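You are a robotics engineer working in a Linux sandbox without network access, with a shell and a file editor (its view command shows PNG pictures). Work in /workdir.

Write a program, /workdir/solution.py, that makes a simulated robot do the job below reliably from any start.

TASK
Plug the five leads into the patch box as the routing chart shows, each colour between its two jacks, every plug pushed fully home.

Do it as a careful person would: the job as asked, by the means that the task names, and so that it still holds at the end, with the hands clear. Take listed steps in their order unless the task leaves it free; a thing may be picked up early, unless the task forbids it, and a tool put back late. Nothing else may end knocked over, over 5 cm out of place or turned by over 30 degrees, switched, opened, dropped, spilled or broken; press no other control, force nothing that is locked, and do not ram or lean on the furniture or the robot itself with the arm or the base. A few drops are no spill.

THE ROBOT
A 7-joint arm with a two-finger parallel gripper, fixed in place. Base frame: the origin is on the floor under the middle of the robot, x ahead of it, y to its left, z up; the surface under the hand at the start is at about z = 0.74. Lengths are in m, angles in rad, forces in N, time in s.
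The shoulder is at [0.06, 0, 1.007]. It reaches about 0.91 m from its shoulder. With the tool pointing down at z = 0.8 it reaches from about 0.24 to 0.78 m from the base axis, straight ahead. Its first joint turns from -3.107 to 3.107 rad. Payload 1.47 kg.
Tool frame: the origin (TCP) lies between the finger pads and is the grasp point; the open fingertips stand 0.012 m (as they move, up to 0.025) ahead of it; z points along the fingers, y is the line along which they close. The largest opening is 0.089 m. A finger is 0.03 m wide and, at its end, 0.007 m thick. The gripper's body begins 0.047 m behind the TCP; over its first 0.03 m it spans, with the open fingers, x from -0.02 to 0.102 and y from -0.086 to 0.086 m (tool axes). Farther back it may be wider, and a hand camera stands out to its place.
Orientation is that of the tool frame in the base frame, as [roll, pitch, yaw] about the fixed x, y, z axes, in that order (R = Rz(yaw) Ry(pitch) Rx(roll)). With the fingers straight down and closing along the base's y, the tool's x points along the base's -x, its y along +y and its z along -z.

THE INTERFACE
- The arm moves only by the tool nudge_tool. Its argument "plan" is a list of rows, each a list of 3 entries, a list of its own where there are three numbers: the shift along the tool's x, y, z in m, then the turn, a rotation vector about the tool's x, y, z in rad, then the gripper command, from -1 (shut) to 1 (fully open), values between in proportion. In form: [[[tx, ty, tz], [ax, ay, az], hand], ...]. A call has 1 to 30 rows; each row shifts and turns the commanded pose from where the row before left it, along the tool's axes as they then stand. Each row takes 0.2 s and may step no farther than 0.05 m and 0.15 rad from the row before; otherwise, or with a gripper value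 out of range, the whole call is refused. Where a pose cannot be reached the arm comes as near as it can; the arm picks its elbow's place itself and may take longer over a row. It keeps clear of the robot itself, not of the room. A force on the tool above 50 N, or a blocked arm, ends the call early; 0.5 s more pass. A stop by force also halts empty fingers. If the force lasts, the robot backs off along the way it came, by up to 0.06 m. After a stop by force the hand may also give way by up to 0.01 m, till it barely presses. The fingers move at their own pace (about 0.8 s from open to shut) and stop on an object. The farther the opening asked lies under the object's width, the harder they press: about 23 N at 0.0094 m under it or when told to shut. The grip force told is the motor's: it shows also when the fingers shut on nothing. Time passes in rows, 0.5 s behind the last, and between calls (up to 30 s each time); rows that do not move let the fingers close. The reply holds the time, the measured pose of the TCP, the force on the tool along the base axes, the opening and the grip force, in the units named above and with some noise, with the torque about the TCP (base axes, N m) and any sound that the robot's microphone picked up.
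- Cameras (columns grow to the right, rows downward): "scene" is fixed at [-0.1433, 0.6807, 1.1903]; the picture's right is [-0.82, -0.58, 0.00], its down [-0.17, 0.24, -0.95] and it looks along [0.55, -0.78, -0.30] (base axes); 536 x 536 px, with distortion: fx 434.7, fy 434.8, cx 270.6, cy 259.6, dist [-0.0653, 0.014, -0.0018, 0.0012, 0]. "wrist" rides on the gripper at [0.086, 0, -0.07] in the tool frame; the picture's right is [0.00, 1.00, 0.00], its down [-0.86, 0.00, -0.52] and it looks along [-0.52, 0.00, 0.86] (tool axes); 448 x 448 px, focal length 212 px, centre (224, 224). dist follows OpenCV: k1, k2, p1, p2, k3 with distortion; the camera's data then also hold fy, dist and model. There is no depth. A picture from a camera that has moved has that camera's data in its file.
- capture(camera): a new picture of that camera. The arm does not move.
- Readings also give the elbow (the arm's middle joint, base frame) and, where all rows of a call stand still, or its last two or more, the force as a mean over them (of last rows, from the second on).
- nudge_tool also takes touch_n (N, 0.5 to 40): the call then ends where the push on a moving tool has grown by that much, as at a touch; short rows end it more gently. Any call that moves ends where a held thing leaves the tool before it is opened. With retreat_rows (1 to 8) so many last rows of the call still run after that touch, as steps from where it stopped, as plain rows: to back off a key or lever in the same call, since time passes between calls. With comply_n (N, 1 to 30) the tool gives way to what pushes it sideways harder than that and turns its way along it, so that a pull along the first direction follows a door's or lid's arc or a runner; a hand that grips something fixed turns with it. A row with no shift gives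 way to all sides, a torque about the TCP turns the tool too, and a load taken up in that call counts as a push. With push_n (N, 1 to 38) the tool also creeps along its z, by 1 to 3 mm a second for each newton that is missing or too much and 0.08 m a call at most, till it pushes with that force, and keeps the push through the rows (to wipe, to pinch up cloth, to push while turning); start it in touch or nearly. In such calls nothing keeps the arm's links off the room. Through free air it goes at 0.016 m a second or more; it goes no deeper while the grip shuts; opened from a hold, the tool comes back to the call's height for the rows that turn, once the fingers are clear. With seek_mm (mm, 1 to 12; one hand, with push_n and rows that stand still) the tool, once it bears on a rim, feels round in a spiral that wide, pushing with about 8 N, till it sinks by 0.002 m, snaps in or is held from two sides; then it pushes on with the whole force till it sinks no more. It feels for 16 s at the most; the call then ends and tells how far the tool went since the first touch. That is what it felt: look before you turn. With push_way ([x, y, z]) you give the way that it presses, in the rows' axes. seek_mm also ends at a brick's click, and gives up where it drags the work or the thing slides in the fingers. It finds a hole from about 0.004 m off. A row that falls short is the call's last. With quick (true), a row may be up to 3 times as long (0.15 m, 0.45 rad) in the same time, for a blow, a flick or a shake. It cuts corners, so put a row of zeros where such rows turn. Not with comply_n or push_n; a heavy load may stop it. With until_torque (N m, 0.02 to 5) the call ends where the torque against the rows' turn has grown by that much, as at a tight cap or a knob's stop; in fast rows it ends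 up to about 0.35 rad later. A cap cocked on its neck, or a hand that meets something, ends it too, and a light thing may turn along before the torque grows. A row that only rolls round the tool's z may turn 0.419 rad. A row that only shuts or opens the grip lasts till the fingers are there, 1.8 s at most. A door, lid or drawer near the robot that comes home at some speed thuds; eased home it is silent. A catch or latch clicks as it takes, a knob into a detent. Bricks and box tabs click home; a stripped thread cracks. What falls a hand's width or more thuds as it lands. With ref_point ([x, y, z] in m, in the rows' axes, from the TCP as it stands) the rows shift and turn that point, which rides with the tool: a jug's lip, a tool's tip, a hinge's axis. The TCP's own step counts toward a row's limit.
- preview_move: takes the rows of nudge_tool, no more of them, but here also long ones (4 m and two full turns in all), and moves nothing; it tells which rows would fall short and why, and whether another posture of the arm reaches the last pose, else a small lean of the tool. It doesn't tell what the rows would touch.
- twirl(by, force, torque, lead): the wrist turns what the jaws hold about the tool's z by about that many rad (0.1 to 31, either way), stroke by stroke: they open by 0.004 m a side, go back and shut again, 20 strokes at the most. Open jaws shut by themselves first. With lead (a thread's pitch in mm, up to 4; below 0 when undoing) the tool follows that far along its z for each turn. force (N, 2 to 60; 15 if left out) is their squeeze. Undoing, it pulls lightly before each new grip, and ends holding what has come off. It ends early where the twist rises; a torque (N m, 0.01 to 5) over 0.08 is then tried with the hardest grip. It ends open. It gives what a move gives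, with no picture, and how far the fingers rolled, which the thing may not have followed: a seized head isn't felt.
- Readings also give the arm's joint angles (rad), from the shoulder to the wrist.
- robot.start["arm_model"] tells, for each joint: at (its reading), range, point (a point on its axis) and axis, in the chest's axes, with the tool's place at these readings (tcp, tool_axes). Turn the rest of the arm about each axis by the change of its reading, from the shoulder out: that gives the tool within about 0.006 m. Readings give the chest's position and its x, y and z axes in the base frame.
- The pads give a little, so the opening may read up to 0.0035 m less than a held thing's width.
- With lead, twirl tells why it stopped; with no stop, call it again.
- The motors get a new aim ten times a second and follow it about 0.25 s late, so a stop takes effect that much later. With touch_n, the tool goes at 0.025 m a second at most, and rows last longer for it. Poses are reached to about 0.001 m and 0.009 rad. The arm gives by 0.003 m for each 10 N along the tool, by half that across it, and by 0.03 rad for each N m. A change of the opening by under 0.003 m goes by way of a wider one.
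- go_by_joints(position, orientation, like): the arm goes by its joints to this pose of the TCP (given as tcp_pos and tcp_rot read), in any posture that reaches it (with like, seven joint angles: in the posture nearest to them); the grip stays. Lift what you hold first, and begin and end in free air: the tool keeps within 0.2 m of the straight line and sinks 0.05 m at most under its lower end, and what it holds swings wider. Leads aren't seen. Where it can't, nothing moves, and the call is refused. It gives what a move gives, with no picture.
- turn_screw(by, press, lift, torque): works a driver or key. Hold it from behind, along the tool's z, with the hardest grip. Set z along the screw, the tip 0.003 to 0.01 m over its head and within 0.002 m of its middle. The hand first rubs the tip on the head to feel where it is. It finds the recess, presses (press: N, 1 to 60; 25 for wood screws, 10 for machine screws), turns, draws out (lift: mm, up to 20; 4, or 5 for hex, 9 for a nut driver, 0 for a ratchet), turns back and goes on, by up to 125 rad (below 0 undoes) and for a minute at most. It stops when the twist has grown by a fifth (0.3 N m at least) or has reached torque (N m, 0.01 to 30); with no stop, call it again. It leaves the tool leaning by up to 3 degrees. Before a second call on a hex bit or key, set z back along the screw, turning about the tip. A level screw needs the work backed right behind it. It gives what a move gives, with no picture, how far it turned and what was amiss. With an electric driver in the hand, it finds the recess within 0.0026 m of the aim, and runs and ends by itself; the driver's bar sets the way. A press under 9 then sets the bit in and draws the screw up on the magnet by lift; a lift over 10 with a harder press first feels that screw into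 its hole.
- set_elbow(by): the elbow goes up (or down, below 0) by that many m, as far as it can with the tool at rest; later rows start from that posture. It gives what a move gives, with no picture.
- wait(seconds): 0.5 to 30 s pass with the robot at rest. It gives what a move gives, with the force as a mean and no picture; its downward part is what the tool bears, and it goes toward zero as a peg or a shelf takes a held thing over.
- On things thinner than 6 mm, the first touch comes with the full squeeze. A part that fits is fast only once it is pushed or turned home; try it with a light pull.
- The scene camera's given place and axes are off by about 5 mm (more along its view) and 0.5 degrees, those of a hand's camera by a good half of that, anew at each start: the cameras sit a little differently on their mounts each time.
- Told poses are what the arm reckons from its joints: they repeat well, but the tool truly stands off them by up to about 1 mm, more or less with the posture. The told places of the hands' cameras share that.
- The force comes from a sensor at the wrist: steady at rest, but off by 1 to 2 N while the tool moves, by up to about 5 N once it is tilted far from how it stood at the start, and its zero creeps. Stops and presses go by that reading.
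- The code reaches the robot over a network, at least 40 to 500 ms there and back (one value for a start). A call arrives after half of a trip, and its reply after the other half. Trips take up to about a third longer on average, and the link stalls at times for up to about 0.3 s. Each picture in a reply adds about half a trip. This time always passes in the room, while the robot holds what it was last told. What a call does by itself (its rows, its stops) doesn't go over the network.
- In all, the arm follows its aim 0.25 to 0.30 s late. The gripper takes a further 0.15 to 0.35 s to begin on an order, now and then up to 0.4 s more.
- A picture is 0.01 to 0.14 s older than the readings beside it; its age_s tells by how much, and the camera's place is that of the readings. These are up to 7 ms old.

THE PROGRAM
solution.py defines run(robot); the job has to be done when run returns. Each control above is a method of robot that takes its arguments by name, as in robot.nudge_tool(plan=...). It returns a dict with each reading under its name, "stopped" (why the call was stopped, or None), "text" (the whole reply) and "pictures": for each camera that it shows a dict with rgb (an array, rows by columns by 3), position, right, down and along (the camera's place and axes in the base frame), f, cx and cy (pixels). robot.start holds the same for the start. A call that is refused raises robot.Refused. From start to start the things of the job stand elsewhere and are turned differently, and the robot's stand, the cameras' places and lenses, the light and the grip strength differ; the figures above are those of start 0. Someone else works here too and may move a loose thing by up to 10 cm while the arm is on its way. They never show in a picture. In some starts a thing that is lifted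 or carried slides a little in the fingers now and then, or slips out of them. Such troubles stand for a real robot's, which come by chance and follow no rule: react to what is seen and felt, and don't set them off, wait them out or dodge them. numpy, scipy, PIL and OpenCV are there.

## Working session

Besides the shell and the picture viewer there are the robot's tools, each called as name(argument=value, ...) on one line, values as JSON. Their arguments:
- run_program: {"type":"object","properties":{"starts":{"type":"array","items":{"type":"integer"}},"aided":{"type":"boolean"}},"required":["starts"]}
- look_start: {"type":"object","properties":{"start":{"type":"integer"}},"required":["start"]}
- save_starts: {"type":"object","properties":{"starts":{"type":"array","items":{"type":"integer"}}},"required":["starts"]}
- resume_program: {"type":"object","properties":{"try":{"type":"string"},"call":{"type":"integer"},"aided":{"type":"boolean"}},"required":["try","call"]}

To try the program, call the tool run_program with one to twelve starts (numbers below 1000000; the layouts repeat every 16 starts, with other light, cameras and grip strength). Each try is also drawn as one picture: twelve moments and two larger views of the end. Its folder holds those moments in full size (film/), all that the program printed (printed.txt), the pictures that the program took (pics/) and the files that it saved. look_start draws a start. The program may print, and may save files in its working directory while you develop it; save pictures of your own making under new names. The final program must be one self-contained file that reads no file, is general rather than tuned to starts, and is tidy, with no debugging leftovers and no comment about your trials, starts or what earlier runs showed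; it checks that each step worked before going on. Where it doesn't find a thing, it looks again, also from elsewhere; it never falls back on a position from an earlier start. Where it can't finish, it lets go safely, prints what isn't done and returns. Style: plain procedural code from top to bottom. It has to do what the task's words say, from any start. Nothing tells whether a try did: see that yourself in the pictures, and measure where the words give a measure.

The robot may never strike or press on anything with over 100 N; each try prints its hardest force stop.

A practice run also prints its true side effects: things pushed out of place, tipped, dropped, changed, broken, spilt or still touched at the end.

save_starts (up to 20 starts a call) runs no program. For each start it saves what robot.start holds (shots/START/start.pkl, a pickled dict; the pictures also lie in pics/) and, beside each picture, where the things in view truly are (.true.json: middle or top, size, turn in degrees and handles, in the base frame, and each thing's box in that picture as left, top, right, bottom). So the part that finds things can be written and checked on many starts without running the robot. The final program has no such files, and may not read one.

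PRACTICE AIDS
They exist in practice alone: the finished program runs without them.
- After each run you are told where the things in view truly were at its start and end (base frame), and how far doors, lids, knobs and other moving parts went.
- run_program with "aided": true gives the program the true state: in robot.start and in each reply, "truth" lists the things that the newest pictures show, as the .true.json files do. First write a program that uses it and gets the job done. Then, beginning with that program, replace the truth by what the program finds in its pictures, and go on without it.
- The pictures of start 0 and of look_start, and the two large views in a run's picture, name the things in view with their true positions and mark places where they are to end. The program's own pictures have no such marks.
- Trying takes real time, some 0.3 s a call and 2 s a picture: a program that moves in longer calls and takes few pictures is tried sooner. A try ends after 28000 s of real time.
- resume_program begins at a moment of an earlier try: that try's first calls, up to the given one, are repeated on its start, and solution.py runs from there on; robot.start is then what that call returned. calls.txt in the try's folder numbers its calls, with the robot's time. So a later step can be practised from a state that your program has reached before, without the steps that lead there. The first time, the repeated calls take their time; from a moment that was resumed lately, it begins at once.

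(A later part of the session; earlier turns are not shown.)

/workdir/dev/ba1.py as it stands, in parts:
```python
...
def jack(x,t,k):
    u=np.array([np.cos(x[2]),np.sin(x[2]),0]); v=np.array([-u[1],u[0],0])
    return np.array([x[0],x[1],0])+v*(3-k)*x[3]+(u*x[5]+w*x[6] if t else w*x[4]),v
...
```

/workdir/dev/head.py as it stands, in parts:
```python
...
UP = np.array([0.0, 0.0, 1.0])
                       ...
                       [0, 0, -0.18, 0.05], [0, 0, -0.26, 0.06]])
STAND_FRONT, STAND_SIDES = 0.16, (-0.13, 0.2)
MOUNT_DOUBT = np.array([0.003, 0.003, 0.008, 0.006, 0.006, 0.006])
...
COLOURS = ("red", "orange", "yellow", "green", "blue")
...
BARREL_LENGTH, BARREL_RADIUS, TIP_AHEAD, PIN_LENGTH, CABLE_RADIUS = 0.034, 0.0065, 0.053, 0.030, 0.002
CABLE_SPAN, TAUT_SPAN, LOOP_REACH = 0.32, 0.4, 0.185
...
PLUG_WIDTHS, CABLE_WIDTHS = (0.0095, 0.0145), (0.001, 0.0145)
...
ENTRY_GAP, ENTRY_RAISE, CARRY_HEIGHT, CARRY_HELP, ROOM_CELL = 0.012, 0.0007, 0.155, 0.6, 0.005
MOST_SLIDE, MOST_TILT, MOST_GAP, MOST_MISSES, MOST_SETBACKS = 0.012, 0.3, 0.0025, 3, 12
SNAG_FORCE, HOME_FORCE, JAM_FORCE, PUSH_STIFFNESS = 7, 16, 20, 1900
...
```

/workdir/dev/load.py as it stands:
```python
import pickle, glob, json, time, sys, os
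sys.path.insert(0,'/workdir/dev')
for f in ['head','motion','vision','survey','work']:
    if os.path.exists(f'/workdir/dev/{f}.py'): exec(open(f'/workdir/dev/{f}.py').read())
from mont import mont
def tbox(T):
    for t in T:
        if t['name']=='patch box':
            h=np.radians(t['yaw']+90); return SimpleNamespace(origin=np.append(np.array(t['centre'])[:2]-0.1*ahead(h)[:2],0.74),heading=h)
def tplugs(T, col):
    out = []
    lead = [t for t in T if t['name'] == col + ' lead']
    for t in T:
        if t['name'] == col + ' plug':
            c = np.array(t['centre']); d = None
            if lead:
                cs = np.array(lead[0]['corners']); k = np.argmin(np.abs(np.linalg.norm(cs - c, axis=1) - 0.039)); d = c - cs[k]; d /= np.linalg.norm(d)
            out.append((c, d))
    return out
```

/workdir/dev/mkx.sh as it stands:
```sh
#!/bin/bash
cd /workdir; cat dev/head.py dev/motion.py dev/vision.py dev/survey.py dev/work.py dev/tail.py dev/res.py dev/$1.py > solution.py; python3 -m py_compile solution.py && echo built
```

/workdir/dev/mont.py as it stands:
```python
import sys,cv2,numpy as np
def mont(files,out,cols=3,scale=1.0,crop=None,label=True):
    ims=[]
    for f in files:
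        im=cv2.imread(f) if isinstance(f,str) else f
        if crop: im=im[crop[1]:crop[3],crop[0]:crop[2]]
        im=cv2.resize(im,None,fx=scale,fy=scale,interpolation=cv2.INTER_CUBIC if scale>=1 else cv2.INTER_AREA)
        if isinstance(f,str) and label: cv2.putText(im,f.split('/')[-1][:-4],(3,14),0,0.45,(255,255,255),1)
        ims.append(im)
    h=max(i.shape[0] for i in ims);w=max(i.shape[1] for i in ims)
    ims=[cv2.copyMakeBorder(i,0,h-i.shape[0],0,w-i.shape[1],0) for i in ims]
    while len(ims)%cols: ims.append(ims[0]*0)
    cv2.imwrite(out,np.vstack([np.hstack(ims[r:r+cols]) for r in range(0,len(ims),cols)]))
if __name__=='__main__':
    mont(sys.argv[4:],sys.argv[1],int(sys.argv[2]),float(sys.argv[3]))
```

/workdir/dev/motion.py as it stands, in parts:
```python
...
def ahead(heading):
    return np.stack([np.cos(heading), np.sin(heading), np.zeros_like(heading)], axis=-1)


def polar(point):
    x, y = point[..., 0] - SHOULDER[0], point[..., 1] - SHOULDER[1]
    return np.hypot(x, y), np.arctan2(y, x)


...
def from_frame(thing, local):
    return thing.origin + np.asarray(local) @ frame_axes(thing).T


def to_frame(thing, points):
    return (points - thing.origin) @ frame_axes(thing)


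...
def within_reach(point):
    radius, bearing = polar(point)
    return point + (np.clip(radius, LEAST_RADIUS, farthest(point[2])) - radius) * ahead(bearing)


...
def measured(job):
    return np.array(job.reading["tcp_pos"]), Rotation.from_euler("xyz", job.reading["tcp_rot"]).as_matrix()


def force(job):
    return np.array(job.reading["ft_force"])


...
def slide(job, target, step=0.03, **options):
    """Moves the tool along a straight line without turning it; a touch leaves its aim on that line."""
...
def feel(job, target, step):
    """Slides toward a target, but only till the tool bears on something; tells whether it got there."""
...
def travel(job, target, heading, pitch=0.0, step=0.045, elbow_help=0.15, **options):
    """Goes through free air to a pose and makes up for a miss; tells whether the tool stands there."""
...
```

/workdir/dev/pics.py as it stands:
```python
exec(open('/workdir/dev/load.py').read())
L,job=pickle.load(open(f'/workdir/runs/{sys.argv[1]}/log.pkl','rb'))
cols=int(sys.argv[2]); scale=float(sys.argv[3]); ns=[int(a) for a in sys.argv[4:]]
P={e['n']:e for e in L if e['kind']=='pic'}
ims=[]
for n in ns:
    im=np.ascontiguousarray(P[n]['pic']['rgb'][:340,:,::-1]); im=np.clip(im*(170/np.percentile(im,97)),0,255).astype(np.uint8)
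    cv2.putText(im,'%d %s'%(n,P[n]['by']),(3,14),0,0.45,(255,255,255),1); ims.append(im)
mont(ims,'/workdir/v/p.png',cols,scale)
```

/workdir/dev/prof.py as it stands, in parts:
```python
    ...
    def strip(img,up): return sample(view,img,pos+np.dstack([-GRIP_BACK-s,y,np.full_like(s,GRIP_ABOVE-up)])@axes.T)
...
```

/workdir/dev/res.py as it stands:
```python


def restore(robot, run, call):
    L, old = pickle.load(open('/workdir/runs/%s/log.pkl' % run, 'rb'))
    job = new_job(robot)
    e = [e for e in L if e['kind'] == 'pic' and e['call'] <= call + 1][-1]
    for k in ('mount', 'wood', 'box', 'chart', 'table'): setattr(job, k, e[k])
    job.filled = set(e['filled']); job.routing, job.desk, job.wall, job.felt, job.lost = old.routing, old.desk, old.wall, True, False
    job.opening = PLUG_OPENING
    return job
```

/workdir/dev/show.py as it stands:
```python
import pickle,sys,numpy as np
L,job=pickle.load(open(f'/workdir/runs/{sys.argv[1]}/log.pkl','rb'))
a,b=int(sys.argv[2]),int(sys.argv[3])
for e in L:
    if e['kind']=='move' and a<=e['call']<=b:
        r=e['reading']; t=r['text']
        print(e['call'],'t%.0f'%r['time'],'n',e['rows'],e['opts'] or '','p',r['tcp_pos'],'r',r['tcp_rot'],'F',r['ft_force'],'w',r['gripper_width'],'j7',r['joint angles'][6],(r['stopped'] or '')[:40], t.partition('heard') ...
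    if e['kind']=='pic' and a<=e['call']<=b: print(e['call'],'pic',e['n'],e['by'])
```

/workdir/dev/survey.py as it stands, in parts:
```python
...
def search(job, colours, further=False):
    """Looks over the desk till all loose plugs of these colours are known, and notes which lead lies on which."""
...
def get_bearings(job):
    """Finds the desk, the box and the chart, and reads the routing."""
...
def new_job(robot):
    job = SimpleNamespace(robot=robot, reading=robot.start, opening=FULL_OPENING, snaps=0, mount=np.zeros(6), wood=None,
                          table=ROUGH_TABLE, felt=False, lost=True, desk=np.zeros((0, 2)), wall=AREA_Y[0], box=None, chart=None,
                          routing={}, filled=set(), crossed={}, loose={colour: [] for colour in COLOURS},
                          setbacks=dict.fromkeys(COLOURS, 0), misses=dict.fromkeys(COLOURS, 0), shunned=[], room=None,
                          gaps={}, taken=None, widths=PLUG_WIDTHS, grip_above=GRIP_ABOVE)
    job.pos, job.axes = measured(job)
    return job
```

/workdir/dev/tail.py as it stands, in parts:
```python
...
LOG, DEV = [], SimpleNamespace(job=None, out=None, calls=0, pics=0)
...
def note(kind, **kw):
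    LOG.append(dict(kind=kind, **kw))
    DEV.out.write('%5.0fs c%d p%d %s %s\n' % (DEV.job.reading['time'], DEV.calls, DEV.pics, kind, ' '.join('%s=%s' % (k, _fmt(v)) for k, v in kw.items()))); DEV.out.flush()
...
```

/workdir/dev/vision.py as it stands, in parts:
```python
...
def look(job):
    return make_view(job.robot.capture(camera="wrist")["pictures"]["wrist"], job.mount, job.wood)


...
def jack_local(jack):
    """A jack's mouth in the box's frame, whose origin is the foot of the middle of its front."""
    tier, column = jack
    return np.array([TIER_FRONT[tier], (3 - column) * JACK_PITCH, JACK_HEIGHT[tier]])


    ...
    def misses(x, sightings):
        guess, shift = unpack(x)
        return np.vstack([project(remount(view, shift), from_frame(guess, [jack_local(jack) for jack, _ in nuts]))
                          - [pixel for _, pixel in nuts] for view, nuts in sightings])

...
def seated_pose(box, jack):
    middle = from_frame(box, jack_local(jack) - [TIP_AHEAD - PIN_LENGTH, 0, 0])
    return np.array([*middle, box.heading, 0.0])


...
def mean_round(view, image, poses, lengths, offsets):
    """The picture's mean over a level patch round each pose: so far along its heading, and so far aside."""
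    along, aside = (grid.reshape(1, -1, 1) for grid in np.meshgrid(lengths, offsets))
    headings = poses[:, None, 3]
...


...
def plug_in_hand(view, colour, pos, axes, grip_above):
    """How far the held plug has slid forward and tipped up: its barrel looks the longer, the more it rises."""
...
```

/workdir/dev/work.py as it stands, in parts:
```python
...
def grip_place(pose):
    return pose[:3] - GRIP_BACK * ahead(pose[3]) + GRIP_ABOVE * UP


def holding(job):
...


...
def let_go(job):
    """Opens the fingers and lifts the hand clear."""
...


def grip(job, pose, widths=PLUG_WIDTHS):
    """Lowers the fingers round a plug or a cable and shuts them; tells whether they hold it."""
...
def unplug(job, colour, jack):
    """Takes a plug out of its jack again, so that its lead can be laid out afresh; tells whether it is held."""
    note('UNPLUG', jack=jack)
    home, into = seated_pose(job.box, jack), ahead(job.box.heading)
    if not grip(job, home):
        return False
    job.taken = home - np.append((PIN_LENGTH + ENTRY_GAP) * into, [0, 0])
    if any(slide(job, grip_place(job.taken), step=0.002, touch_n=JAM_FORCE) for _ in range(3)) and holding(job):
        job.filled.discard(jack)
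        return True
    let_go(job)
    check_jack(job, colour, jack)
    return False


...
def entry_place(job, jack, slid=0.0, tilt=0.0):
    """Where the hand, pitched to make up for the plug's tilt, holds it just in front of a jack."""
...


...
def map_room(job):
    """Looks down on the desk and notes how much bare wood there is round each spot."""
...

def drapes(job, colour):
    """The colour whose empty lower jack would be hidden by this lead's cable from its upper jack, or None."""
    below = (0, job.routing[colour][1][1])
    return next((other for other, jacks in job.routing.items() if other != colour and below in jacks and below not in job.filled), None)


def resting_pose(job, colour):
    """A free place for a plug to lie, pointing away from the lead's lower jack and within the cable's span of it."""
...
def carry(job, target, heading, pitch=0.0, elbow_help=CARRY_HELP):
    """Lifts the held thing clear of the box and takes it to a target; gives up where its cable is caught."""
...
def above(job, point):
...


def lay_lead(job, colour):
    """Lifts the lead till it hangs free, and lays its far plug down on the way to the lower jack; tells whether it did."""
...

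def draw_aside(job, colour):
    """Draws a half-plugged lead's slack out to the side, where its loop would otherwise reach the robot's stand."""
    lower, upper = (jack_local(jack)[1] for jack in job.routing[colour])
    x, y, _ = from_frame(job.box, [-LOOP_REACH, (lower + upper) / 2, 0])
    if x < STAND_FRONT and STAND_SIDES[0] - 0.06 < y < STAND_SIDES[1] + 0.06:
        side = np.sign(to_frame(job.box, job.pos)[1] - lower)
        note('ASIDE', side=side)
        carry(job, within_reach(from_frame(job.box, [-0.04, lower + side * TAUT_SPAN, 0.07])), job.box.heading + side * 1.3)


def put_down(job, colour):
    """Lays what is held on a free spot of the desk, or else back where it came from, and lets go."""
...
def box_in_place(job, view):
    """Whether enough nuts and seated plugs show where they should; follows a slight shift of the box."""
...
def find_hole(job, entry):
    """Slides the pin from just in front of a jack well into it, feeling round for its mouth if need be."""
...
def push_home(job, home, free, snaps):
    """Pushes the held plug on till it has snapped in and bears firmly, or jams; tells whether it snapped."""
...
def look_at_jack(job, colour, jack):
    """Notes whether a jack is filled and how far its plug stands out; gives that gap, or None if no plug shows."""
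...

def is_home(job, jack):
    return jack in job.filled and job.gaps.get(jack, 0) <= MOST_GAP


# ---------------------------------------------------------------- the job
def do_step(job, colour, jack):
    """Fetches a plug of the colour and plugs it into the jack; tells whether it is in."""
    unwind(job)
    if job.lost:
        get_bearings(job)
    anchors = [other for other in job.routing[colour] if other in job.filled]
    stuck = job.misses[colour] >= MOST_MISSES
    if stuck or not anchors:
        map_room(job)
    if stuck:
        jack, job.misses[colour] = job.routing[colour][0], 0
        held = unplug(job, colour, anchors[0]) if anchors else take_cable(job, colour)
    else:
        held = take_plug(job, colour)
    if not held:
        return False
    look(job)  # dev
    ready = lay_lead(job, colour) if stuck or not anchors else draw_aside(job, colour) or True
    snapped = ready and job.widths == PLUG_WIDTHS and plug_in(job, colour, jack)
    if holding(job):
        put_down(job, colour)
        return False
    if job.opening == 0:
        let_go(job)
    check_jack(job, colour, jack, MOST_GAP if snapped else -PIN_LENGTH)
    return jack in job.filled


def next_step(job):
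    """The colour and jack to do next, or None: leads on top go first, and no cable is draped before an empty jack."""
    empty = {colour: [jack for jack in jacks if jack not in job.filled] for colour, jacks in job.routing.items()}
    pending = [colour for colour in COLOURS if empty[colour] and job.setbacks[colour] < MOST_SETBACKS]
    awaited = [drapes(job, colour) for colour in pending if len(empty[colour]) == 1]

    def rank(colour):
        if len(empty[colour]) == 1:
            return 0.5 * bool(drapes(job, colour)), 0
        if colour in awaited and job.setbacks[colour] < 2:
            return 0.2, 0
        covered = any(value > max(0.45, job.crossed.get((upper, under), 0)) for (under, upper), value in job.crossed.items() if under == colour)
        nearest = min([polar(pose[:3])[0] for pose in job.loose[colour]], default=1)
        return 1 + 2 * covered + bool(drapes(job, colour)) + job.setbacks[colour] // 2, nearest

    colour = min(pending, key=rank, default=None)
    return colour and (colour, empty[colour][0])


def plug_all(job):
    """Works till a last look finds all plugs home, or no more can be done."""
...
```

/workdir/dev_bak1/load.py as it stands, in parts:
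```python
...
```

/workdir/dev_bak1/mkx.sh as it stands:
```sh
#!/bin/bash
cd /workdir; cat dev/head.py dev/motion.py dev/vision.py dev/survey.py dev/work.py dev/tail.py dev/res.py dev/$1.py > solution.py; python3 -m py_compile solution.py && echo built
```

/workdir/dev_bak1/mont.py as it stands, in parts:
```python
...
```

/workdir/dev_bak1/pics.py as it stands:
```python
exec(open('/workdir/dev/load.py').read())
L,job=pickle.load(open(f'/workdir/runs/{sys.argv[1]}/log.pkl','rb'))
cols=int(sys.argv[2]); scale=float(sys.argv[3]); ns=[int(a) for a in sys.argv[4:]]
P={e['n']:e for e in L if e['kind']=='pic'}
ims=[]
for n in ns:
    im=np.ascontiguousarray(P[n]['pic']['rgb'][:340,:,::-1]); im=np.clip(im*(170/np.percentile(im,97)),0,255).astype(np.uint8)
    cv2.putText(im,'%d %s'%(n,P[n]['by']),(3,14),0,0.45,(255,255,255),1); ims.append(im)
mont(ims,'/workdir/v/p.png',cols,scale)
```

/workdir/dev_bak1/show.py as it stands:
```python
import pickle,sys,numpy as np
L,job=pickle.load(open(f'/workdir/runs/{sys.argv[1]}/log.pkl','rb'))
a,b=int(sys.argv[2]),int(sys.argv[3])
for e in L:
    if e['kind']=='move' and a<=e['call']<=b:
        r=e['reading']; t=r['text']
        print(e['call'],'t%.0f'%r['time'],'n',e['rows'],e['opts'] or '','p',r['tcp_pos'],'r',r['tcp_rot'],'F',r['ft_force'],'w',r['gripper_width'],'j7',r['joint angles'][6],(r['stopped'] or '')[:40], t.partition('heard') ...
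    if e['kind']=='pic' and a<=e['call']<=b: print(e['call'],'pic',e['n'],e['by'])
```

View /workdir/v/p.png

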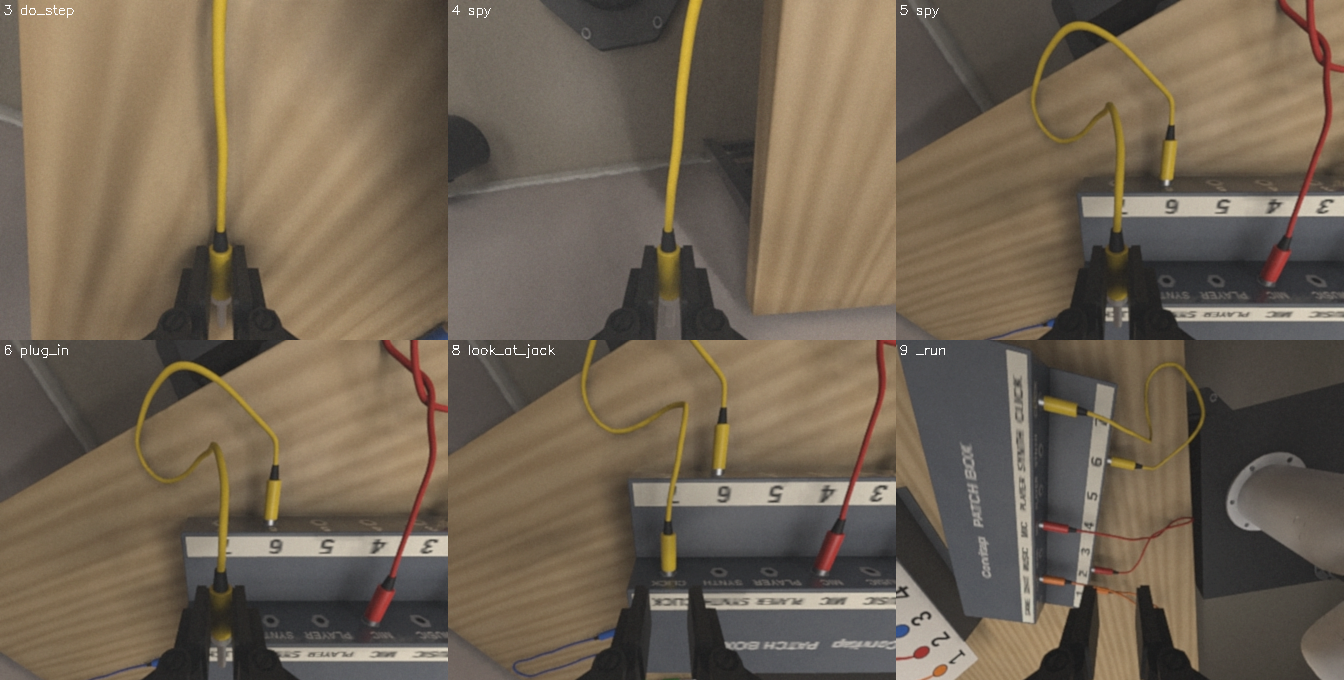

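```bash
cd /workdir; python3 - <<'E'
def sub(f,a,b,n=1):
    s=open(f).read(); assert s.count(a)>=1,(f,a); assert n==0 or s.count(a)==n,(f,a,s.count(a)); open(f,'w').write(s.replace(a,b))
def func(f,name,new):
    s=open(f).read(); i=s.index('def %s('%name); j=s.find('\n\n\n',i); j=len(s) if j<0 else j
    open(f,'w').write(s[:i]+new.strip('\n')+s[j:])
W='dev/work.py'
sub('dev/head.py','STAND_FRONT, STAND_SIDES = 0.16, (-0.13, 0.2)','STAND_FRONT, STAND_HALF_WIDTH = 0.16, 0.2')
func(W,'draw_aside','''
def draw_aside(job, colour):
    """Draws a half-plugged lead's slack out to the side, where its loop would otherwise lie on the robot's stand."""
    lower, upper = (jack_local(jack)[1] for jack in job.routing[colour])
    x, y, _ = from_frame(job.box, [-LOOP_REACH, (lower + upper) / 2, 0])
    if x < STAND_FRONT - 0.012 and abs(y) < STAND_HALF_WIDTH + 0.04:
        side = np.sign(to_frame(job.box, job.pos)[1] - lower)
        place = from_frame(job.box, [-0.04, lower + side * TAUT_SPAN, 0.07])
        note('ASIDE', side=side)
        carry(job, np.maximum(place, [job.desk[:, 0].min() + 0.05, job.wall + 0.12, 0]), job.box.heading + side * 1.3)
''')
func(W,'drapes','''
def drapes(job, colour):
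    """The colours whose empty lower jacks this lead's cable would hang in front of, once both its plugs are in."""
    first, last = sorted(column for _, column in job.routing[colour])
    return [other for other, (lower, _) in job.routing.items()
            if other != colour and first <= lower[1] <= last and lower not in job.filled]
''')
func(W,'unplug','''
def draw_out(job, jack, place):
    """Pulls the held plug straight back out of a jack till the hand is level with a place; tells whether it came."""
    into = ahead(job.box.heading)
    target = within_reach(job.pos + ((place - job.pos) @ into) * into)
    job.snapped.discard(jack)
    if holding(job) and any(slide(job, target, step=0.002, touch_n=JAM_FORCE) for _ in range(3)) and holding(job):
        job.filled.discard(jack)
        return True
    let_go(job)
    return False


def unplug(job, colour, jack):
    """Takes a plug out of its jack again, so that its lead can be laid out afresh; tells whether it is held."""
    note('UNPLUG', jack=jack)
    if not grip(job, seated_pose(job.box, jack)):
        return False
    if not draw_out(job, jack, entry_place(job, jack)):
        check_jack(job, colour, jack)
        return False
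    return True
''')
func(W,'plug_in','''
def insert(job, jack, entry):
    """Pushes the held plug into a jack till it snaps in, and lets go; tells whether it did.

    A plug that does not snap in is drawn well back, so that a cable caught before it springs free.
    """
    into, free = ahead(job.box.heading), force(job)
    for _ in range(2):
        snaps = job.snaps
        if find_hole(job, entry) and push_home(job, entry + (ENTRY_GAP + PIN_LENGTH) * into, free, snaps):
            job.filled.add(jack)
            job.snapped.add(jack)
            let_go(job)
            return True
        note('NOSNAP', jack=jack)
        if not draw_out(job, jack, entry - 0.025 * into):
            break
        look(job)  # dev
    return False


def plug_in(job, colour, jack):
    """Brings the held plug to a jack, checks the box's place and the plug's seat in the fingers, and inserts it."""
    if not carry(job, above(job, entry_place(job, jack)), job.box.heading):
        return
    view = look(job)
    job.lost = not box_in_place(job, view)
    slid, tilt = plug_in_hand(view, colour, *measured(job), job.grip_above)
    note('inhand', slid=slid, tilt=np.degrees(tilt))
    if job.lost or abs(slid) > MOST_SLIDE or abs(tilt) > MOST_TILT:
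        return
    tilt *= abs(tilt) > 0.04
    entry = entry_place(job, jack, slid, tilt)
    if (travel(job, above(job, entry) - 0.02 * UP, job.box.heading, -tilt, 0.02, 1.0) and feel(job, entry + 0.006 * UP, 0.005)
            and travel(job, entry, job.box.heading, -tilt, 0.004, 1.0) and holding(job)):
        look(job)  # dev
        insert(job, jack, entry)
''')
sub(W,'''            job.filled.discard(jack)
            break
    return None''','''            job.filled.discard(jack)
            job.snapped.discard(jack)
            break
    return None''')
func(W,'check_jack','''
def check_jack(job, colour, jack):
    """Looks at a jack, and inserts its plug anew if that is in but not home; tells whether the plug is home."""
    gap, pose = look_at_jack(job, colour, jack), seated_pose(job.box, jack)
    if gap is not None and not is_home(job, jack) and grip(job, pose - np.append(gap * ahead(pose[3]), [0, 0])):
        note('REPUSH', gap=gap)
        if insert(job, jack, entry_place(job, jack)) or not holding(job):
            look_at_jack(job, colour, jack)
        else:
            put_down(job, colour)
    return is_home(job, jack)
''')
func(W,'is_home','''
def is_home(job, jack):
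    return jack in job.snapped and job.gaps.get(jack, 0) <= MOST_GAP
''')
sub(W,'''    ready = lay_lead(job, colour) if stuck or not anchors else draw_aside(job, colour) or True
    snapped = ready and job.widths == PLUG_WIDTHS and plug_in(job, colour, jack)
    if holding(job):''','''    if anchors and not stuck:
        draw_aside(job, colour)
        plug_in(job, colour, jack)
    elif lay_lead(job, colour) and job.widths == PLUG_WIDTHS:
        plug_in(job, colour, jack)
    if holding(job):''')
sub(W,'''    check_jack(job, colour, jack, MOST_GAP if snapped else -PIN_LENGTH)
''','''    check_jack(job, colour, jack)
''')
func(W,'next_step','''
def lies_on(job, upper, under):
    return job.crossed.get((under, upper), 0) > max(0.45, job.crossed.get((upper, under), 0))


def next_step(job):
    """The colour and jack to do next, or None: leads on top go first, and no cable is draped before an empty jack."""
    empty = {colour: [jack for jack in jacks if jack not in job.filled] for colour, jacks in job.routing.items()}
    pending = [colour for colour in COLOURS if empty[colour] and job.setbacks[colour] < MOST_SETBACKS]
    awaited = [other for colour in pending if len(empty[colour]) == 1 for other in drapes(job, colour)]

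    def rank(colour):
        hindering = bool(drapes(job, colour))
        if len(empty[colour]) == 1:
            return 0.5 * hindering, 0
        covered = any(lies_on(job, other, colour) for other in COLOURS)
        if colour in awaited and job.setbacks[colour] < 2:
            return 0.1 + 0.2 * covered + 0.1 * hindering, 0
        covering = any(lies_on(job, colour, other) for other in COLOURS)
        nearest = min([polar(pose[:3])[0] for pose in job.loose[colour]], default=1)
        return 2 + 2 * covered + hindering - 0.5 * covering + job.setbacks[colour] // 2, nearest

    colour = min(pending, key=rank, default=None)
    return colour and (colour, empty[colour][0])
''')
sub('dev/survey.py','filled=set(), crossed={}','filled=set(), snapped=set(), crossed={}')
sub('dev/res.py',"job.filled = set(e['filled']);","job.filled = set(e['filled']); job.snapped = set(e['filled']);")
E
grep -n "job.taken" dev/*.py; python3 dev/show.py 014_start256 240 254
```

```text
dev/work.py:57:    job.opening, job.widths, job.taken = PLUG_OPENING, widths, pose
dev/work.py:223:    for pose in (resting_pose(job, colour), job.taken):
240 t592 n 7  p [0.4069, -0.2732, 1.316] r [3.136, 0.599, 2.074] F [-0.2, -0.2, -0.6] w 0.0127 j7 -2.491  
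241 t595 n 8  p [0.4066, -0.2724, 1.2561] r [3.137, 0.599, 2.075] F [-0.2, 0.0, -0.3] w 0.0127 j7 -2.426  
242 t598 n 11  p [0.394, -0.173, 1.1561] r [3.14, 0.597, 2.264] F [-0.3, -0.4, -0.3] w 0.0127 j7 -2.328  
243 t615 n 17 {'touch_n': 7} p [0.3349, 0.1308, 0.896] r [3.138, 0.003, 3.084] F [-0.1, 0.0, -0.5] w 0.0127 j7 -2.613  
244 pic 53 plug_in
245 t617 n 4  p [0.3348, 0.1309, 0.8763] r [3.14, 0.0, 3.089] F [-0.1, 0.0, -0.4] w 0.0127 j7 -2.616  
246 t622 n 17 {'touch_n': 4} p [0.3348, 0.1307, 0.7933] r [3.14, 0.002, 3.089] F [0.3, 0.1, 0.3] w 0.0127 j7 -2.623  
247 t623 n 4  p [0.3352, 0.1308, 0.7871] r [3.14, 0.002, 3.089] F [0.1, -0.1, 0.4] w 0.0127 j7 -2.627  
248 pic 54 plug_in
249 t628 n 17 {'touch_n': 6} p [0.366, 0.1292, 0.7863] r [3.138, -0.005, 3.091] F [-0.6, 0.9, -3.1] w 0.0127 j7 -2.69 stopped in row 17: the force on the tool 
250 t630 n 8 {'touch_n': 30} p [0.375, 0.1289, 0.7864] r [-3.14, -0.011, 3.094] F [-13.1, 0.5, 5.0] w 0.0127 j7 -2.705  
251 t632 n 2 {'touch_n': 30} p [0.3753, 0.1289, 0.7865] r [-3.14, -0.012, 3.094] F [-17.0, 0.9, 7.5] w 0.0127 j7 -2.707  
252 t633 n 1 {'touch_n': 30} p [0.3754, 0.1288, 0.7865] r [-3.14, -0.014, 3.098] F [-18.7, 1.9, 8.5] w 0.0127 j7 -2.712  
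253 t634 n 1 {'touch_n': 30} p [0.3753, 0.1286, 0.7864] r [-3.138, -0.016, 3.098] F [-21.1, 2.3, 9.7] w 0.0127 j7 -2.714  
254 t635 n 1  p [0.3752, 0.1287, 0.7865] r [-3.138, -0.017, 3.096] F [-1.7, 0.6, -0.1] w 0.0127 j7 -2.712  
```

```bash
cd /workdir; python3 - <<'E'
s=open('dev/work.py').read()
s=s.replace('''        job.filled.discard(jack)
        return True
    let_go(job)
    return False


def unplug''','''        job.filled.discard(jack)
        job.taken = np.array([*target, job.box.heading, 0.0])
        return True
    let_go(job)
    return False


def unplug''')
open('dev/work.py','w').write(s)
E
cat > dev/x1.py <<'E'
def _run(robot):
    job = restore(robot, '014_start256', 247)
    job.opening = 0.0
    print(insert(job, (0, 2), entry_place(job, (0, 2))))
    if not holding(job): print(check_jack(job, 'blue', (0, 2)))
E
dev/mkx.sh x1
```

```text
built
```

resume_program(try="014_start256", call=247, aided=true)

```text
start 256: the program ran to its end; ended at 665 s after 17 calls; force stops 0; side effects: pb blue lead a is still touched; pb orange lead is still touched; picture: runs/018_start256/film.png
truly, at the start (base frame, m): blue lead middle [0.479, -0.317, 0.742]; blue plug middle [0.47, -0.171, 0.746], turned -6.0 degrees; blue plug middle [0.509, -0.18, 0.746], turned 174.0 degrees; orange lead middle [0.301, -0.177, 0.743]; orange plug middle [0.278, -0.046, 0.746], turned -158.0 degrees; orange plug middle [0.316, -0.033, 0.746], turned -148.0 degrees; green lead middle [0.586, -0.33, 0.745]; green plug middle [0.588, -0.188, 0.746], turned 177.0 degrees; green plug middle [0.633, -0.197, 0.746], turned 155.0 degrees; red lead middle [0.334, -0.296, 0.742]; red plug middle [0.322, -0.153, 0.747], turned -10.0 degrees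; red plug middle [0.361, -0.155, 0.746], turned -157.0 degrees; yellow lead middle [0.41, -0.334, 0.742]; yellow plug middle [0.392, -0.192, 0.746], turned -169.0 degrees; yellow plug middle [0.432, -0.192, 0.746], turned -136.0 degrees
truly, at the end (base frame, m): blue lead middle [0.264, -0.016, 0.756]; blue plug middle [0.322, 0.13, 0.765], turned -94.0 degrees; blue plug middle [0.388, -0.197, 0.748], turned 2.0 degrees; orange lead middle [0.317, 0.161, 0.786]; orange plug middle [0.396, 0.224, 0.766], turned 97.0 degrees; orange plug middle [0.473, 0.172, 0.818], turned -93.0 degrees; green lead middle [0.586, -0.33, 0.745]; green plug middle [0.588, -0.188, 0.746], turned 177.0 degrees; red lead middle [0.339, 0.172, 0.767]; red plug middle [0.468, 0.076, 0.818], turned -92.0 degrees; red plug middle [0.393, 0.176, 0.766], turned -95.0 degrees; yellow lead middle [0.328, -0.098, 0.769]; yellow plug middle [0.383, -0.016, 0.766], turned 88.0 degrees; yellow plug middle [0.46, -0.068, 0.818], turned -151.0 degrees; patch box middle [0.499, 0.074, 0.792], turned -93.0 degrees; routing chart middle [0.748, 0.094, 0.879], turned -91.0 degrees
False
```

```bash
cd /workdir; cat runs/018_start256/out.txt | cut -c1-150; python3 dev/show.py 018_start256 1 30;  python3 dev/pics.py 014_start256 2 1.0 53 54; cp v/p.png v/p0.png; python3 dev/pics.py 018_start256 2 1.0 1 2; python3 -c "
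import cv2,numpy as np
a,b=cv2.imread('v/p0.png'),cv2.imread('v/p.png'); cv2.imwrite('v/p.png',cv2.resize(np.vstack([a,b]),None,fx=1.4,fy=1.4))"
```

```text
  628s c1 p0 push1 short=0.0114
  630s c2 p0 push2 short=0.0032 snaps=0 force=12.3468
  632s c3 p0 push2 short=0.0027 snaps=0 force=17.6418
  633s c4 p0 push2 short=0.0023 snaps=0 force=21.2096
  634s c5 p0 NOSNAP jack=(0, 2)
  649s c9 p1 push1 short=0.0112
  652s c10 p1 push2 short=0.0028 snaps=0 force=12.3414
  653s c11 p1 push2 short=0.0024 snaps=0 force=17.8199
  654s c12 p1 push2 short=0.0022 snaps=0 force=18.9588
  655s c13 p1 push2 short=0.0017 snaps=0 force=22.4186
  656s c14 p1 NOSNAP jack=(0, 2)
1 t628 n 18 {'touch_n': 6} p [0.3662, 0.1293, 0.7864] r [3.14, -0.009, 3.093] F [-1.0, 0.2, -0.7] w 0.0127 j7 -2.691 stopped in row 18: the force on the tool 
2 t630 n 8 {'touch_n': 30} p [0.3744, 0.1287, 0.7863] r [3.142, -0.007, 3.097] F [-12.2, 1.1, 3.1] w 0.0127 j7 -2.707  
3 t632 n 2 {'touch_n': 30} p [0.3749, 0.1287, 0.7864] r [-3.138, -0.01, 3.096] F [-17.4, 3.0, 5.4] w 0.0127 j7 -2.707  
4 t633 n 1 {'touch_n': 30} p [0.3753, 0.1288, 0.7862] r [-3.138, -0.01, 3.096] F [-21.0, 2.5, 9.0] w 0.0127 j7 -2.704  
5 t634 n 1  p [0.3752, 0.1289, 0.7864] r [-3.138, -0.012, 3.094] F [-1.4, 0.6, -0.6] w 0.0127 j7 -2.705  
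6 t640 n 30 {'touch_n': 20} p [0.3153, 0.1316, 0.7871] r [-3.138, -0.011, 3.096] F [0.2, 0.1, -0.3] w 0.0127 j7 -2.604  
7 t642 n 3 {'touch_n': 20} p [0.3095, 0.1319, 0.7873] r [-3.138, -0.011, 3.096] F [0.0, 0.1, -0.1] w 0.0127 j7 -2.597  
8 pic 1 insert
9 t649 n 30 {'touch_n': 6} p [0.3664, 0.1292, 0.7863] r [-3.138, -0.013, 3.096] F [0.6, 0.3, -0.9] w 0.0127 j7 -2.691 stopped in row 30: the force on the tool 
10 t652 n 8 {'touch_n': 30} p [0.3748, 0.1286, 0.7864] r [-3.135, -0.018, 3.1] F [-12.2, 1.0, 6.0] w 0.0127 j7 -2.707  
11 t653 n 2 {'touch_n': 30} p [0.3752, 0.1286, 0.7866] r [-3.135, -0.021, 3.101] F [-17.6, 2.6, 8.7] w 0.0127 j7 -2.714  
12 t654 n 1 {'touch_n': 30} p [0.3754, 0.1287, 0.7866] r [-3.133, -0.022, 3.102] F [-18.8, 1.5, 9.5] w 0.0127 j7 -2.712  
13 t655 n 1 {'touch_n': 30} p [0.3759, 0.1285, 0.7857] r [-3.131, -0.028, 3.101] F [-22.2, 2.7, 9.9] w 0.0127 j7 -2.717  
14 t656 n 1  p [0.3756, 0.1286, 0.7858] r [-3.133, -0.028, 3.101] F [-0.7, 0.9, 0.0] w 0.0127 j7 -2.716  
15 t663 n 30 {'touch_n': 20} p [0.3154, 0.131, 0.7845] r [-3.133, -0.028, 3.101] F [0.0, 0.0, -0.5] w 0.0127 j7 -2.621  
16 t664 n 3 {'touch_n': 20} p [0.3095, 0.1309, 0.7845] r [-3.133, -0.026, 3.102] F [0.0, -0.2, -0.4] w 0.0127 j7 -2.613  
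17 pic 2 insert
```

View /workdir/v/p.png

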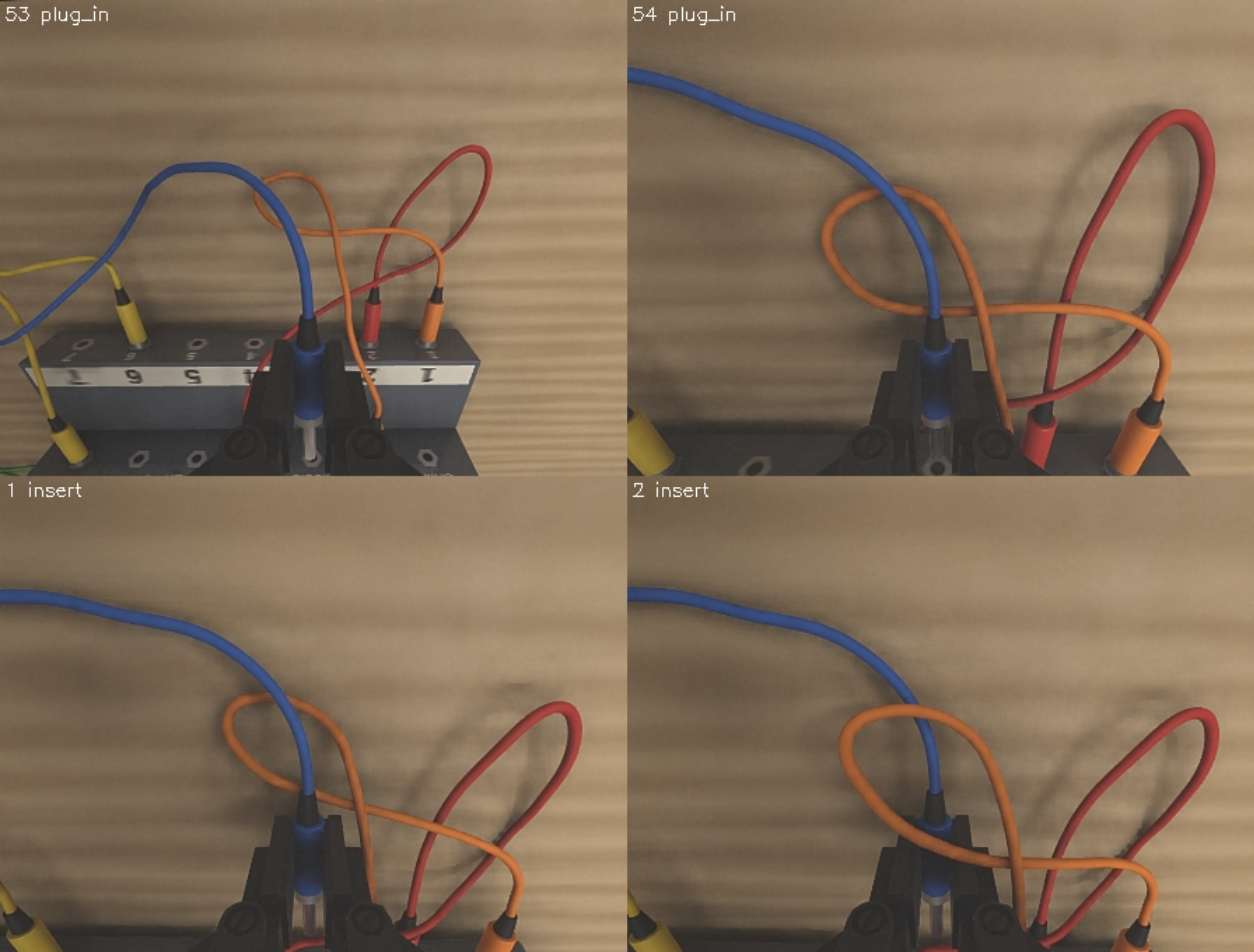

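```bash
cd /workdir; cat > dev/ed.py <<'E'
def sub(f,a,b,n=1):
    f='/workdir/dev/%s.py'%f
    s=open(f).read(); assert s.count(a)>=1,(f,a); assert n==0 or s.count(a)==n,(f,a,s.count(a)); open(f,'w').write(s.replace(a,b))
def func(f,name,new):
    f='/workdir/dev/%s.py'%f
    s=open(f).read(); i=s.index('def %s('%name); j=s.find('\n\n\n',i); j=len(s)-1 if j<0 else j
    open(f,'w').write(s[:i]+new.strip('\n')+s[j:])
E
python3 - <<'E'
exec(open('dev/ed.py').read())
func('work','insert','''
def insert(job, jack, entry):
    """Pushes the held plug into a jack till it snaps in, and lets go; one that jams is drawn out again."""
    into, free, snaps = ahead(job.box.heading), force(job), job.snaps
    if find_hole(job, entry) and push_home(job, entry + (ENTRY_GAP + PIN_LENGTH) * into, free, snaps):
        job.filled.add(jack)
        job.snapped.add(jack)
        let_go(job)
    else:
        note('NOSNAP', jack=jack)
        job.jammed = jack
        draw_out(job, jack, entry)
''')
func('work','check_jack','''
def check_jack(job, colour, jack):
    """Looks at a jack, and inserts its plug anew if that is in but not home; tells whether the plug is home."""
    gap, pose = look_at_jack(job, colour, jack), seated_pose(job.box, jack)
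    if gap is not None and not is_home(job, jack) and grip(job, pose - np.append(gap * ahead(pose[3]), [0, 0])):
        note('REPUSH', gap=gap)
        insert(job, jack, entry_place(job, jack))
        if holding(job):
            put_down(job, colour)
        else:
            look_at_jack(job, colour, jack)
    return is_home(job, jack)


def clear_jack(job, colour, jack):
    """Unplugs the upper end of the lead whose cable hangs before a jack, and lays it aside till that jack is filled."""
    pose = seated_pose(job.box, jack)
    travel(job, grip_place(pose) + 0.08 * UP, pose[3], elbow_help=CARRY_HELP)
    view = look(job)
    shares = {other: mean_round(view, view.tints[other], pose[None], np.linspace(-0.01, 0.023, 12), np.linspace(-0.01, 0.01, 9))[0]
              for other, (_, upper) in job.routing.items() if other != colour and upper in job.filled}
    other = max(shares, key=shares.get, default=None)
    note('CLEAR', shares=list(shares.items()))
    if other and shares[other] > 0.03 and unplug(job, other, job.routing[other][1]):
        job.blocked[other] = jack
        put_down(job, other)
''')
func('work','drapes','''
def drapes(job, colour):
    """The colours whose empty jacks this lead's cable would hang in front of, once both its plugs are in."""
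    first, last = sorted(column for _, column in job.routing[colour])
    behind = {(0, column) for column in range(first, last + 1)} | {job.blocked.get(colour)}
    return [other for other, jacks in job.routing.items() if other != colour and behind & set(jacks) - job.filled]
''')
sub('work','''    anchors = [other for other in job.routing[colour] if other in job.filled]
    stuck = job.misses[colour] >= MOST_MISSES
    if stuck or not anchors:
        map_room(job)
''','''    anchors = [other for other in job.routing[colour] if other in job.filled]
    stuck = job.misses[colour] >= MOST_MISSES
    if job.misses[colour] or not anchors:
        map_room(job)
    if job.jammed == jack:
        job.jammed = None
        clear_jack(job, colour, jack)
''')
sub('survey','gaps={}, taken=None','gaps={}, blocked={}, jammed=None, taken=None')
E
cat > dev/x1.py <<'E'
def _run(robot):
    job = restore(robot, '014_start256', 247)
    job.opening = 0.0
    job.room = pickle.load(open('/workdir/runs/014_start256/log.pkl', 'rb'))[1].room
    insert(job, (0, 2), entry_place(job, (0, 2)))
    if holding(job): put_down(job, 'blue')
    job.misses['blue'] = 1
    plug_all(job)
    finish(job)
E
python3 - <<'E'
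exec(open('/workdir/dev/ed.py').read())
func('work','run','''
def finish(job):
    """Lifts the hand well clear and tells how the job stands."""
    place = within_reach(np.array([0.36, 0.05, job.table + 0.4]))
    travel(job, place, polar(place)[1] + 0.3)
    look(job)  # dev
    undone = [f"the {colour} plug is not home in {('lower', 'upper')[tier]} jack {column + 1}"
              for colour, jacks in job.routing.items() for tier, column in jacks if not is_home(job, (tier, column))]
    if undone or not job.routing:
        print("Not done:", "; ".join(undone) or "no lead is plugged in")
    else:
        print("All five leads are plugged in.")


def run(robot):
    job = new_job(robot)
    try:
        get_bearings(job)
        search(job, COLOURS)
        plug_all(job)
    except Stuck as reason:
        print("Cannot go on:", reason)
    finish(job)
''')
E
dev/mkx.sh x1
```

```text
built
```

resume_program(try="014_start256", call=247, aided=true)

```text
start 256: the program ran to its end; ended at 1188 s after 223 calls; force stops 0; side effects: none; picture: runs/019_start256/film.png
truly, at the start (base frame, m): blue lead middle [0.479, -0.317, 0.742]; blue plug middle [0.47, -0.171, 0.746], turned -6.0 degrees; blue plug middle [0.509, -0.18, 0.746], turned 174.0 degrees; orange lead middle [0.301, -0.177, 0.743]; orange plug middle [0.278, -0.046, 0.746], turned -158.0 degrees; orange plug middle [0.316, -0.033, 0.746], turned -148.0 degrees; green lead middle [0.586, -0.33, 0.745]; green plug middle [0.588, -0.188, 0.746], turned 177.0 degrees; green plug middle [0.633, -0.197, 0.746], turned 155.0 degrees; red lead middle [0.334, -0.296, 0.742]; red plug middle [0.322, -0.153, 0.747], turned -10.0 degrees; red plug middle [0.361, -0.155,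 0.746], turned -157.0 degrees; yellow lead middle [0.41, -0.334, 0.742]; yellow plug middle [0.392, -0.192, 0.746], turned -169.0 degrees; yellow plug middle [0.432, -0.192, 0.746], turned -136.0 degrees
truly, at the end (base frame, m): blue lead middle [0.359, 0.123, 0.772]; blue plug middle [0.391, 0.128, 0.766], turned 87.0 degrees; blue plug middle [0.476, 0.219, 0.818], turned 87.0 degrees; orange lead middle [0.317, 0.171, 0.778]; orange plug middle [0.396, 0.224, 0.766], turned 137.0 degrees; orange plug middle [0.473, 0.172, 0.818], turned -92.0 degrees; green lead middle [0.346, 0.026, 0.778]; green plug middle [0.385, 0.032, 0.766], turned 88.0 degrees; green plug middle [0.471, 0.124, 0.818], turned -93.0 degrees; red lead middle [0.362, 0.179, 0.779]; red plug middle [0.468, 0.076, 0.818], turned 87.0 degrees; red plug middle [0.393, 0.176, 0.766], turned -94.0 degrees; yellow lead middle [0.298, -0.054, 0.777]; yellow plug middle [0.383, -0.016, 0.766], turned 88.0 degrees; yellow plug middle [0.46, -0.068, 0.818], turned -126.0 degrees; patch box middle [0.499, 0.074, 0.792], turned -93.0 degrees
All five leads are plugged in.
```

```bash
cd /workdir; python3 dev/brief.py 019; cat > dev/final.py <<'E'
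exec(open('/workdir/dev/load.py').read())
for pat in sys.argv[1:]:
  for run in sorted(glob.glob('/workdir/runs/'+pat+'*')):
    L,job=pickle.load(open(run+'/log.pkl','rb'))
    P=[e for e in L if e['kind']=='pic' and e['truth']]
    tb=[tbox(e['truth']) for e in P if tbox(e['truth'])]; first,tb=tb[0],tb[-1]
    out=[]
    for c,jacks in job.routing.items():
        for j in jacks:
            want=from_frame(tb,jack_local(j)-[0.0105,0,0]); best=None
            for e in P[::-1][:14]:
                cand=[np.array(t['centre']) for t in e['truth'] if t['name']==c+' plug' and np.linalg.norm(np.array(t['centre'])-want)<0.03]
                if cand: best=cand[0]; break
            out.append('%s%d %s'%(c[0],j[0],'??' if best is None else '%.1f'%(-1e3*(to_frame(tb,best)[0]-to_frame(tb,want)[0]))))
    print(run[-12:],'box moved %.1f mm'%(1e3*np.linalg.norm(tb.origin-first.origin)),' '.join(out))
E
python3 dev/final.py 019 014_start256 014_start271 014_start258
```

```text
== 019_start256 end 1176s c220 p45 seeks 1 All five leads are plugged in.
 push1 11.4 p2(3.2 s0 12N) p2(2.7 s0 18N) p2(2.3 s0 21N)
      c5 p0 NOSNAP jack=(0, 2) spot[-0.05,0.31] r0.119 TW
      c6 p0 PUTDOWN pose=[0.365, 0.39, 0.7466, 1.4465, 0.0]
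668s c14 p0 blue,(0,2)
      c22 p2 CLEAR shares=((red, 0.1326), (orange, 0.0000), (yellow, 0.0000))
      c22 p2 UNPLUG jack=(1, 3)
      c27 p2 sound what=: pop spot[-0.17,0.28] r0.075
      c27 p2 PUTDOWN pose=[0.25, 0.37, 0.7466, 1.9907, 0.0] take0.88 spot[-0.03,-0.27] r0.085 box6+4 HAND1/5 push1 10.1 p2(3.6 s0 12N) p2(0.8 s0 12N) p2(-1.9 s1 13N) p2(-2.0 s1 17N) seat-1.5
836s c71 p8 red,(1,3) take0.97 box6+6 h1/2 push1 10.8 p2(0.6 s0 10N) p2(-1.3 s1 16N) seat-1.0
898s c98 p14 blue,(1,0) take0.88 box4+5 h1/-1 push1 26.4 seek 10.9 p2(3.0 s0 13N) p2(0.7 s0 13N) p2(-1.3 s1 14N) p2(-2.2 s1 16N) p2(-2.4 s1 20N) seat-1.5
975s c131 p20 green,(0,4) take0.97 spot[0.08,-0.32] r0.119 box2+7 h3/2 push1 10.2 p2(1.8 s0 10N) p2(-1.7 s1 11N) p2(-1.9 s1 18N) seat-1.5
1088s c169 p27 green,(1,2) take0.95 box4+9 h-0/0 push1 10.8 p2(0.9 s0 9N) p2(-1.5 s1 12N) p2(-1.6 s1 19N) seat-2.0
1149s c196 p33 inspect,(9,9) seat-1.0 seat-1.5 seatNONE seatNONE seatNONE seat-1.0 seat-1.0 seat-2.0 seat-1.0 seat-1.5 seat-1.0 seat-0.5
019_start256 box moved 0.0 mm r0 0.7 r1 0.6 o0 0.2 o1 0.6 y0 0.6 y1 1.0 g0 1.1 g1 0.1 b0 0.2 b1 0.1
014_start256 box moved 0.0 mm r0 0.7 r1 0.6 o0 0.2 o1 0.6 y0 0.6 y1 1.0 g0 0.1 g1 0.0 b0 3.2 b1 0.1
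014_start271 box moved 0.0 mm r0 0.6 r1 0.3 o0 -0.2 o1 0.6 y0 0.8 y1 0.6 g0 1.2 g1 0.5 b0 3.6 b1 1.0
014_start258 box moved 0.0 mm r0 1.7 r1 0.8 o0 1.8 o1 1.1 y0 0.1 y1 0.3 g0 0.3 g1 0.9 b0 0.6 b1 1.2
```

```bash
cd /workdir; cat > dev/faults.py <<'E'


import sys as _sys
_plain_send, _plain_step = send, do_step
def send(job, poses, **options):
    if not hasattr(DEV, 'rng'): DEV.rng = np.random.default_rng(int(abs(job.pos @ [1e4, 1e5, 1e6]))); DEV.drops = 0
    names, f = [], _sys._getframe()
    while f: names.append(f.f_code.co_name); f = f.f_back
    if holding(job) and len(poses) > 1 and ('carry' in names or 'lay_lead' in names or 'plug_in' in names) and 'insert' not in names and DEV.drops < 3 and DEV.rng.random() < 0.06:
        DEV.drops += 1
        _plain_send(job, poses[:1 + DEV.rng.integers(len(poses))])
        note('DROP', pos=job.pos, local=to_frame(job.box, job.pos), where=[n for n in names if n in ('carry', 'lay_lead', 'plug_in', 'draw_aside', 'put_down')])
        job.opening = 0.03; _plain_send(job, [(job.pos, job.axes)])
        job.opening = 0.0; _plain_send(job, [(job.pos, job.axes)])
        job.reading['stopped'] = 'the held thing left'
        return False
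    return _plain_send(job, poses, **options)
def do_step(job, colour, jack):
    if DEV.rng.random() < 0.06:
        a = DEV.rng.random() * 6.28; d = DEV.rng.uniform(0.02, 0.1)
        job.box = SimpleNamespace(origin=job.box.origin + d * ahead(a), heading=job.box.heading + DEV.rng.normal() * 0.1)
        note('BOXSHIFT', d=d, a=a)
    if DEV.rng.random() < 0.1:
        shift = 0.1 * ahead(DEV.rng.random() * 6.28)
        job.loose[colour] = [p + np.append(shift, [0, 0]) for p in job.loose[colour]]
        note('LEADSHIFT', shift=shift)
    return _plain_step(job, colour, jack)
E
dev/mkx.sh faults
```

```text
built
```

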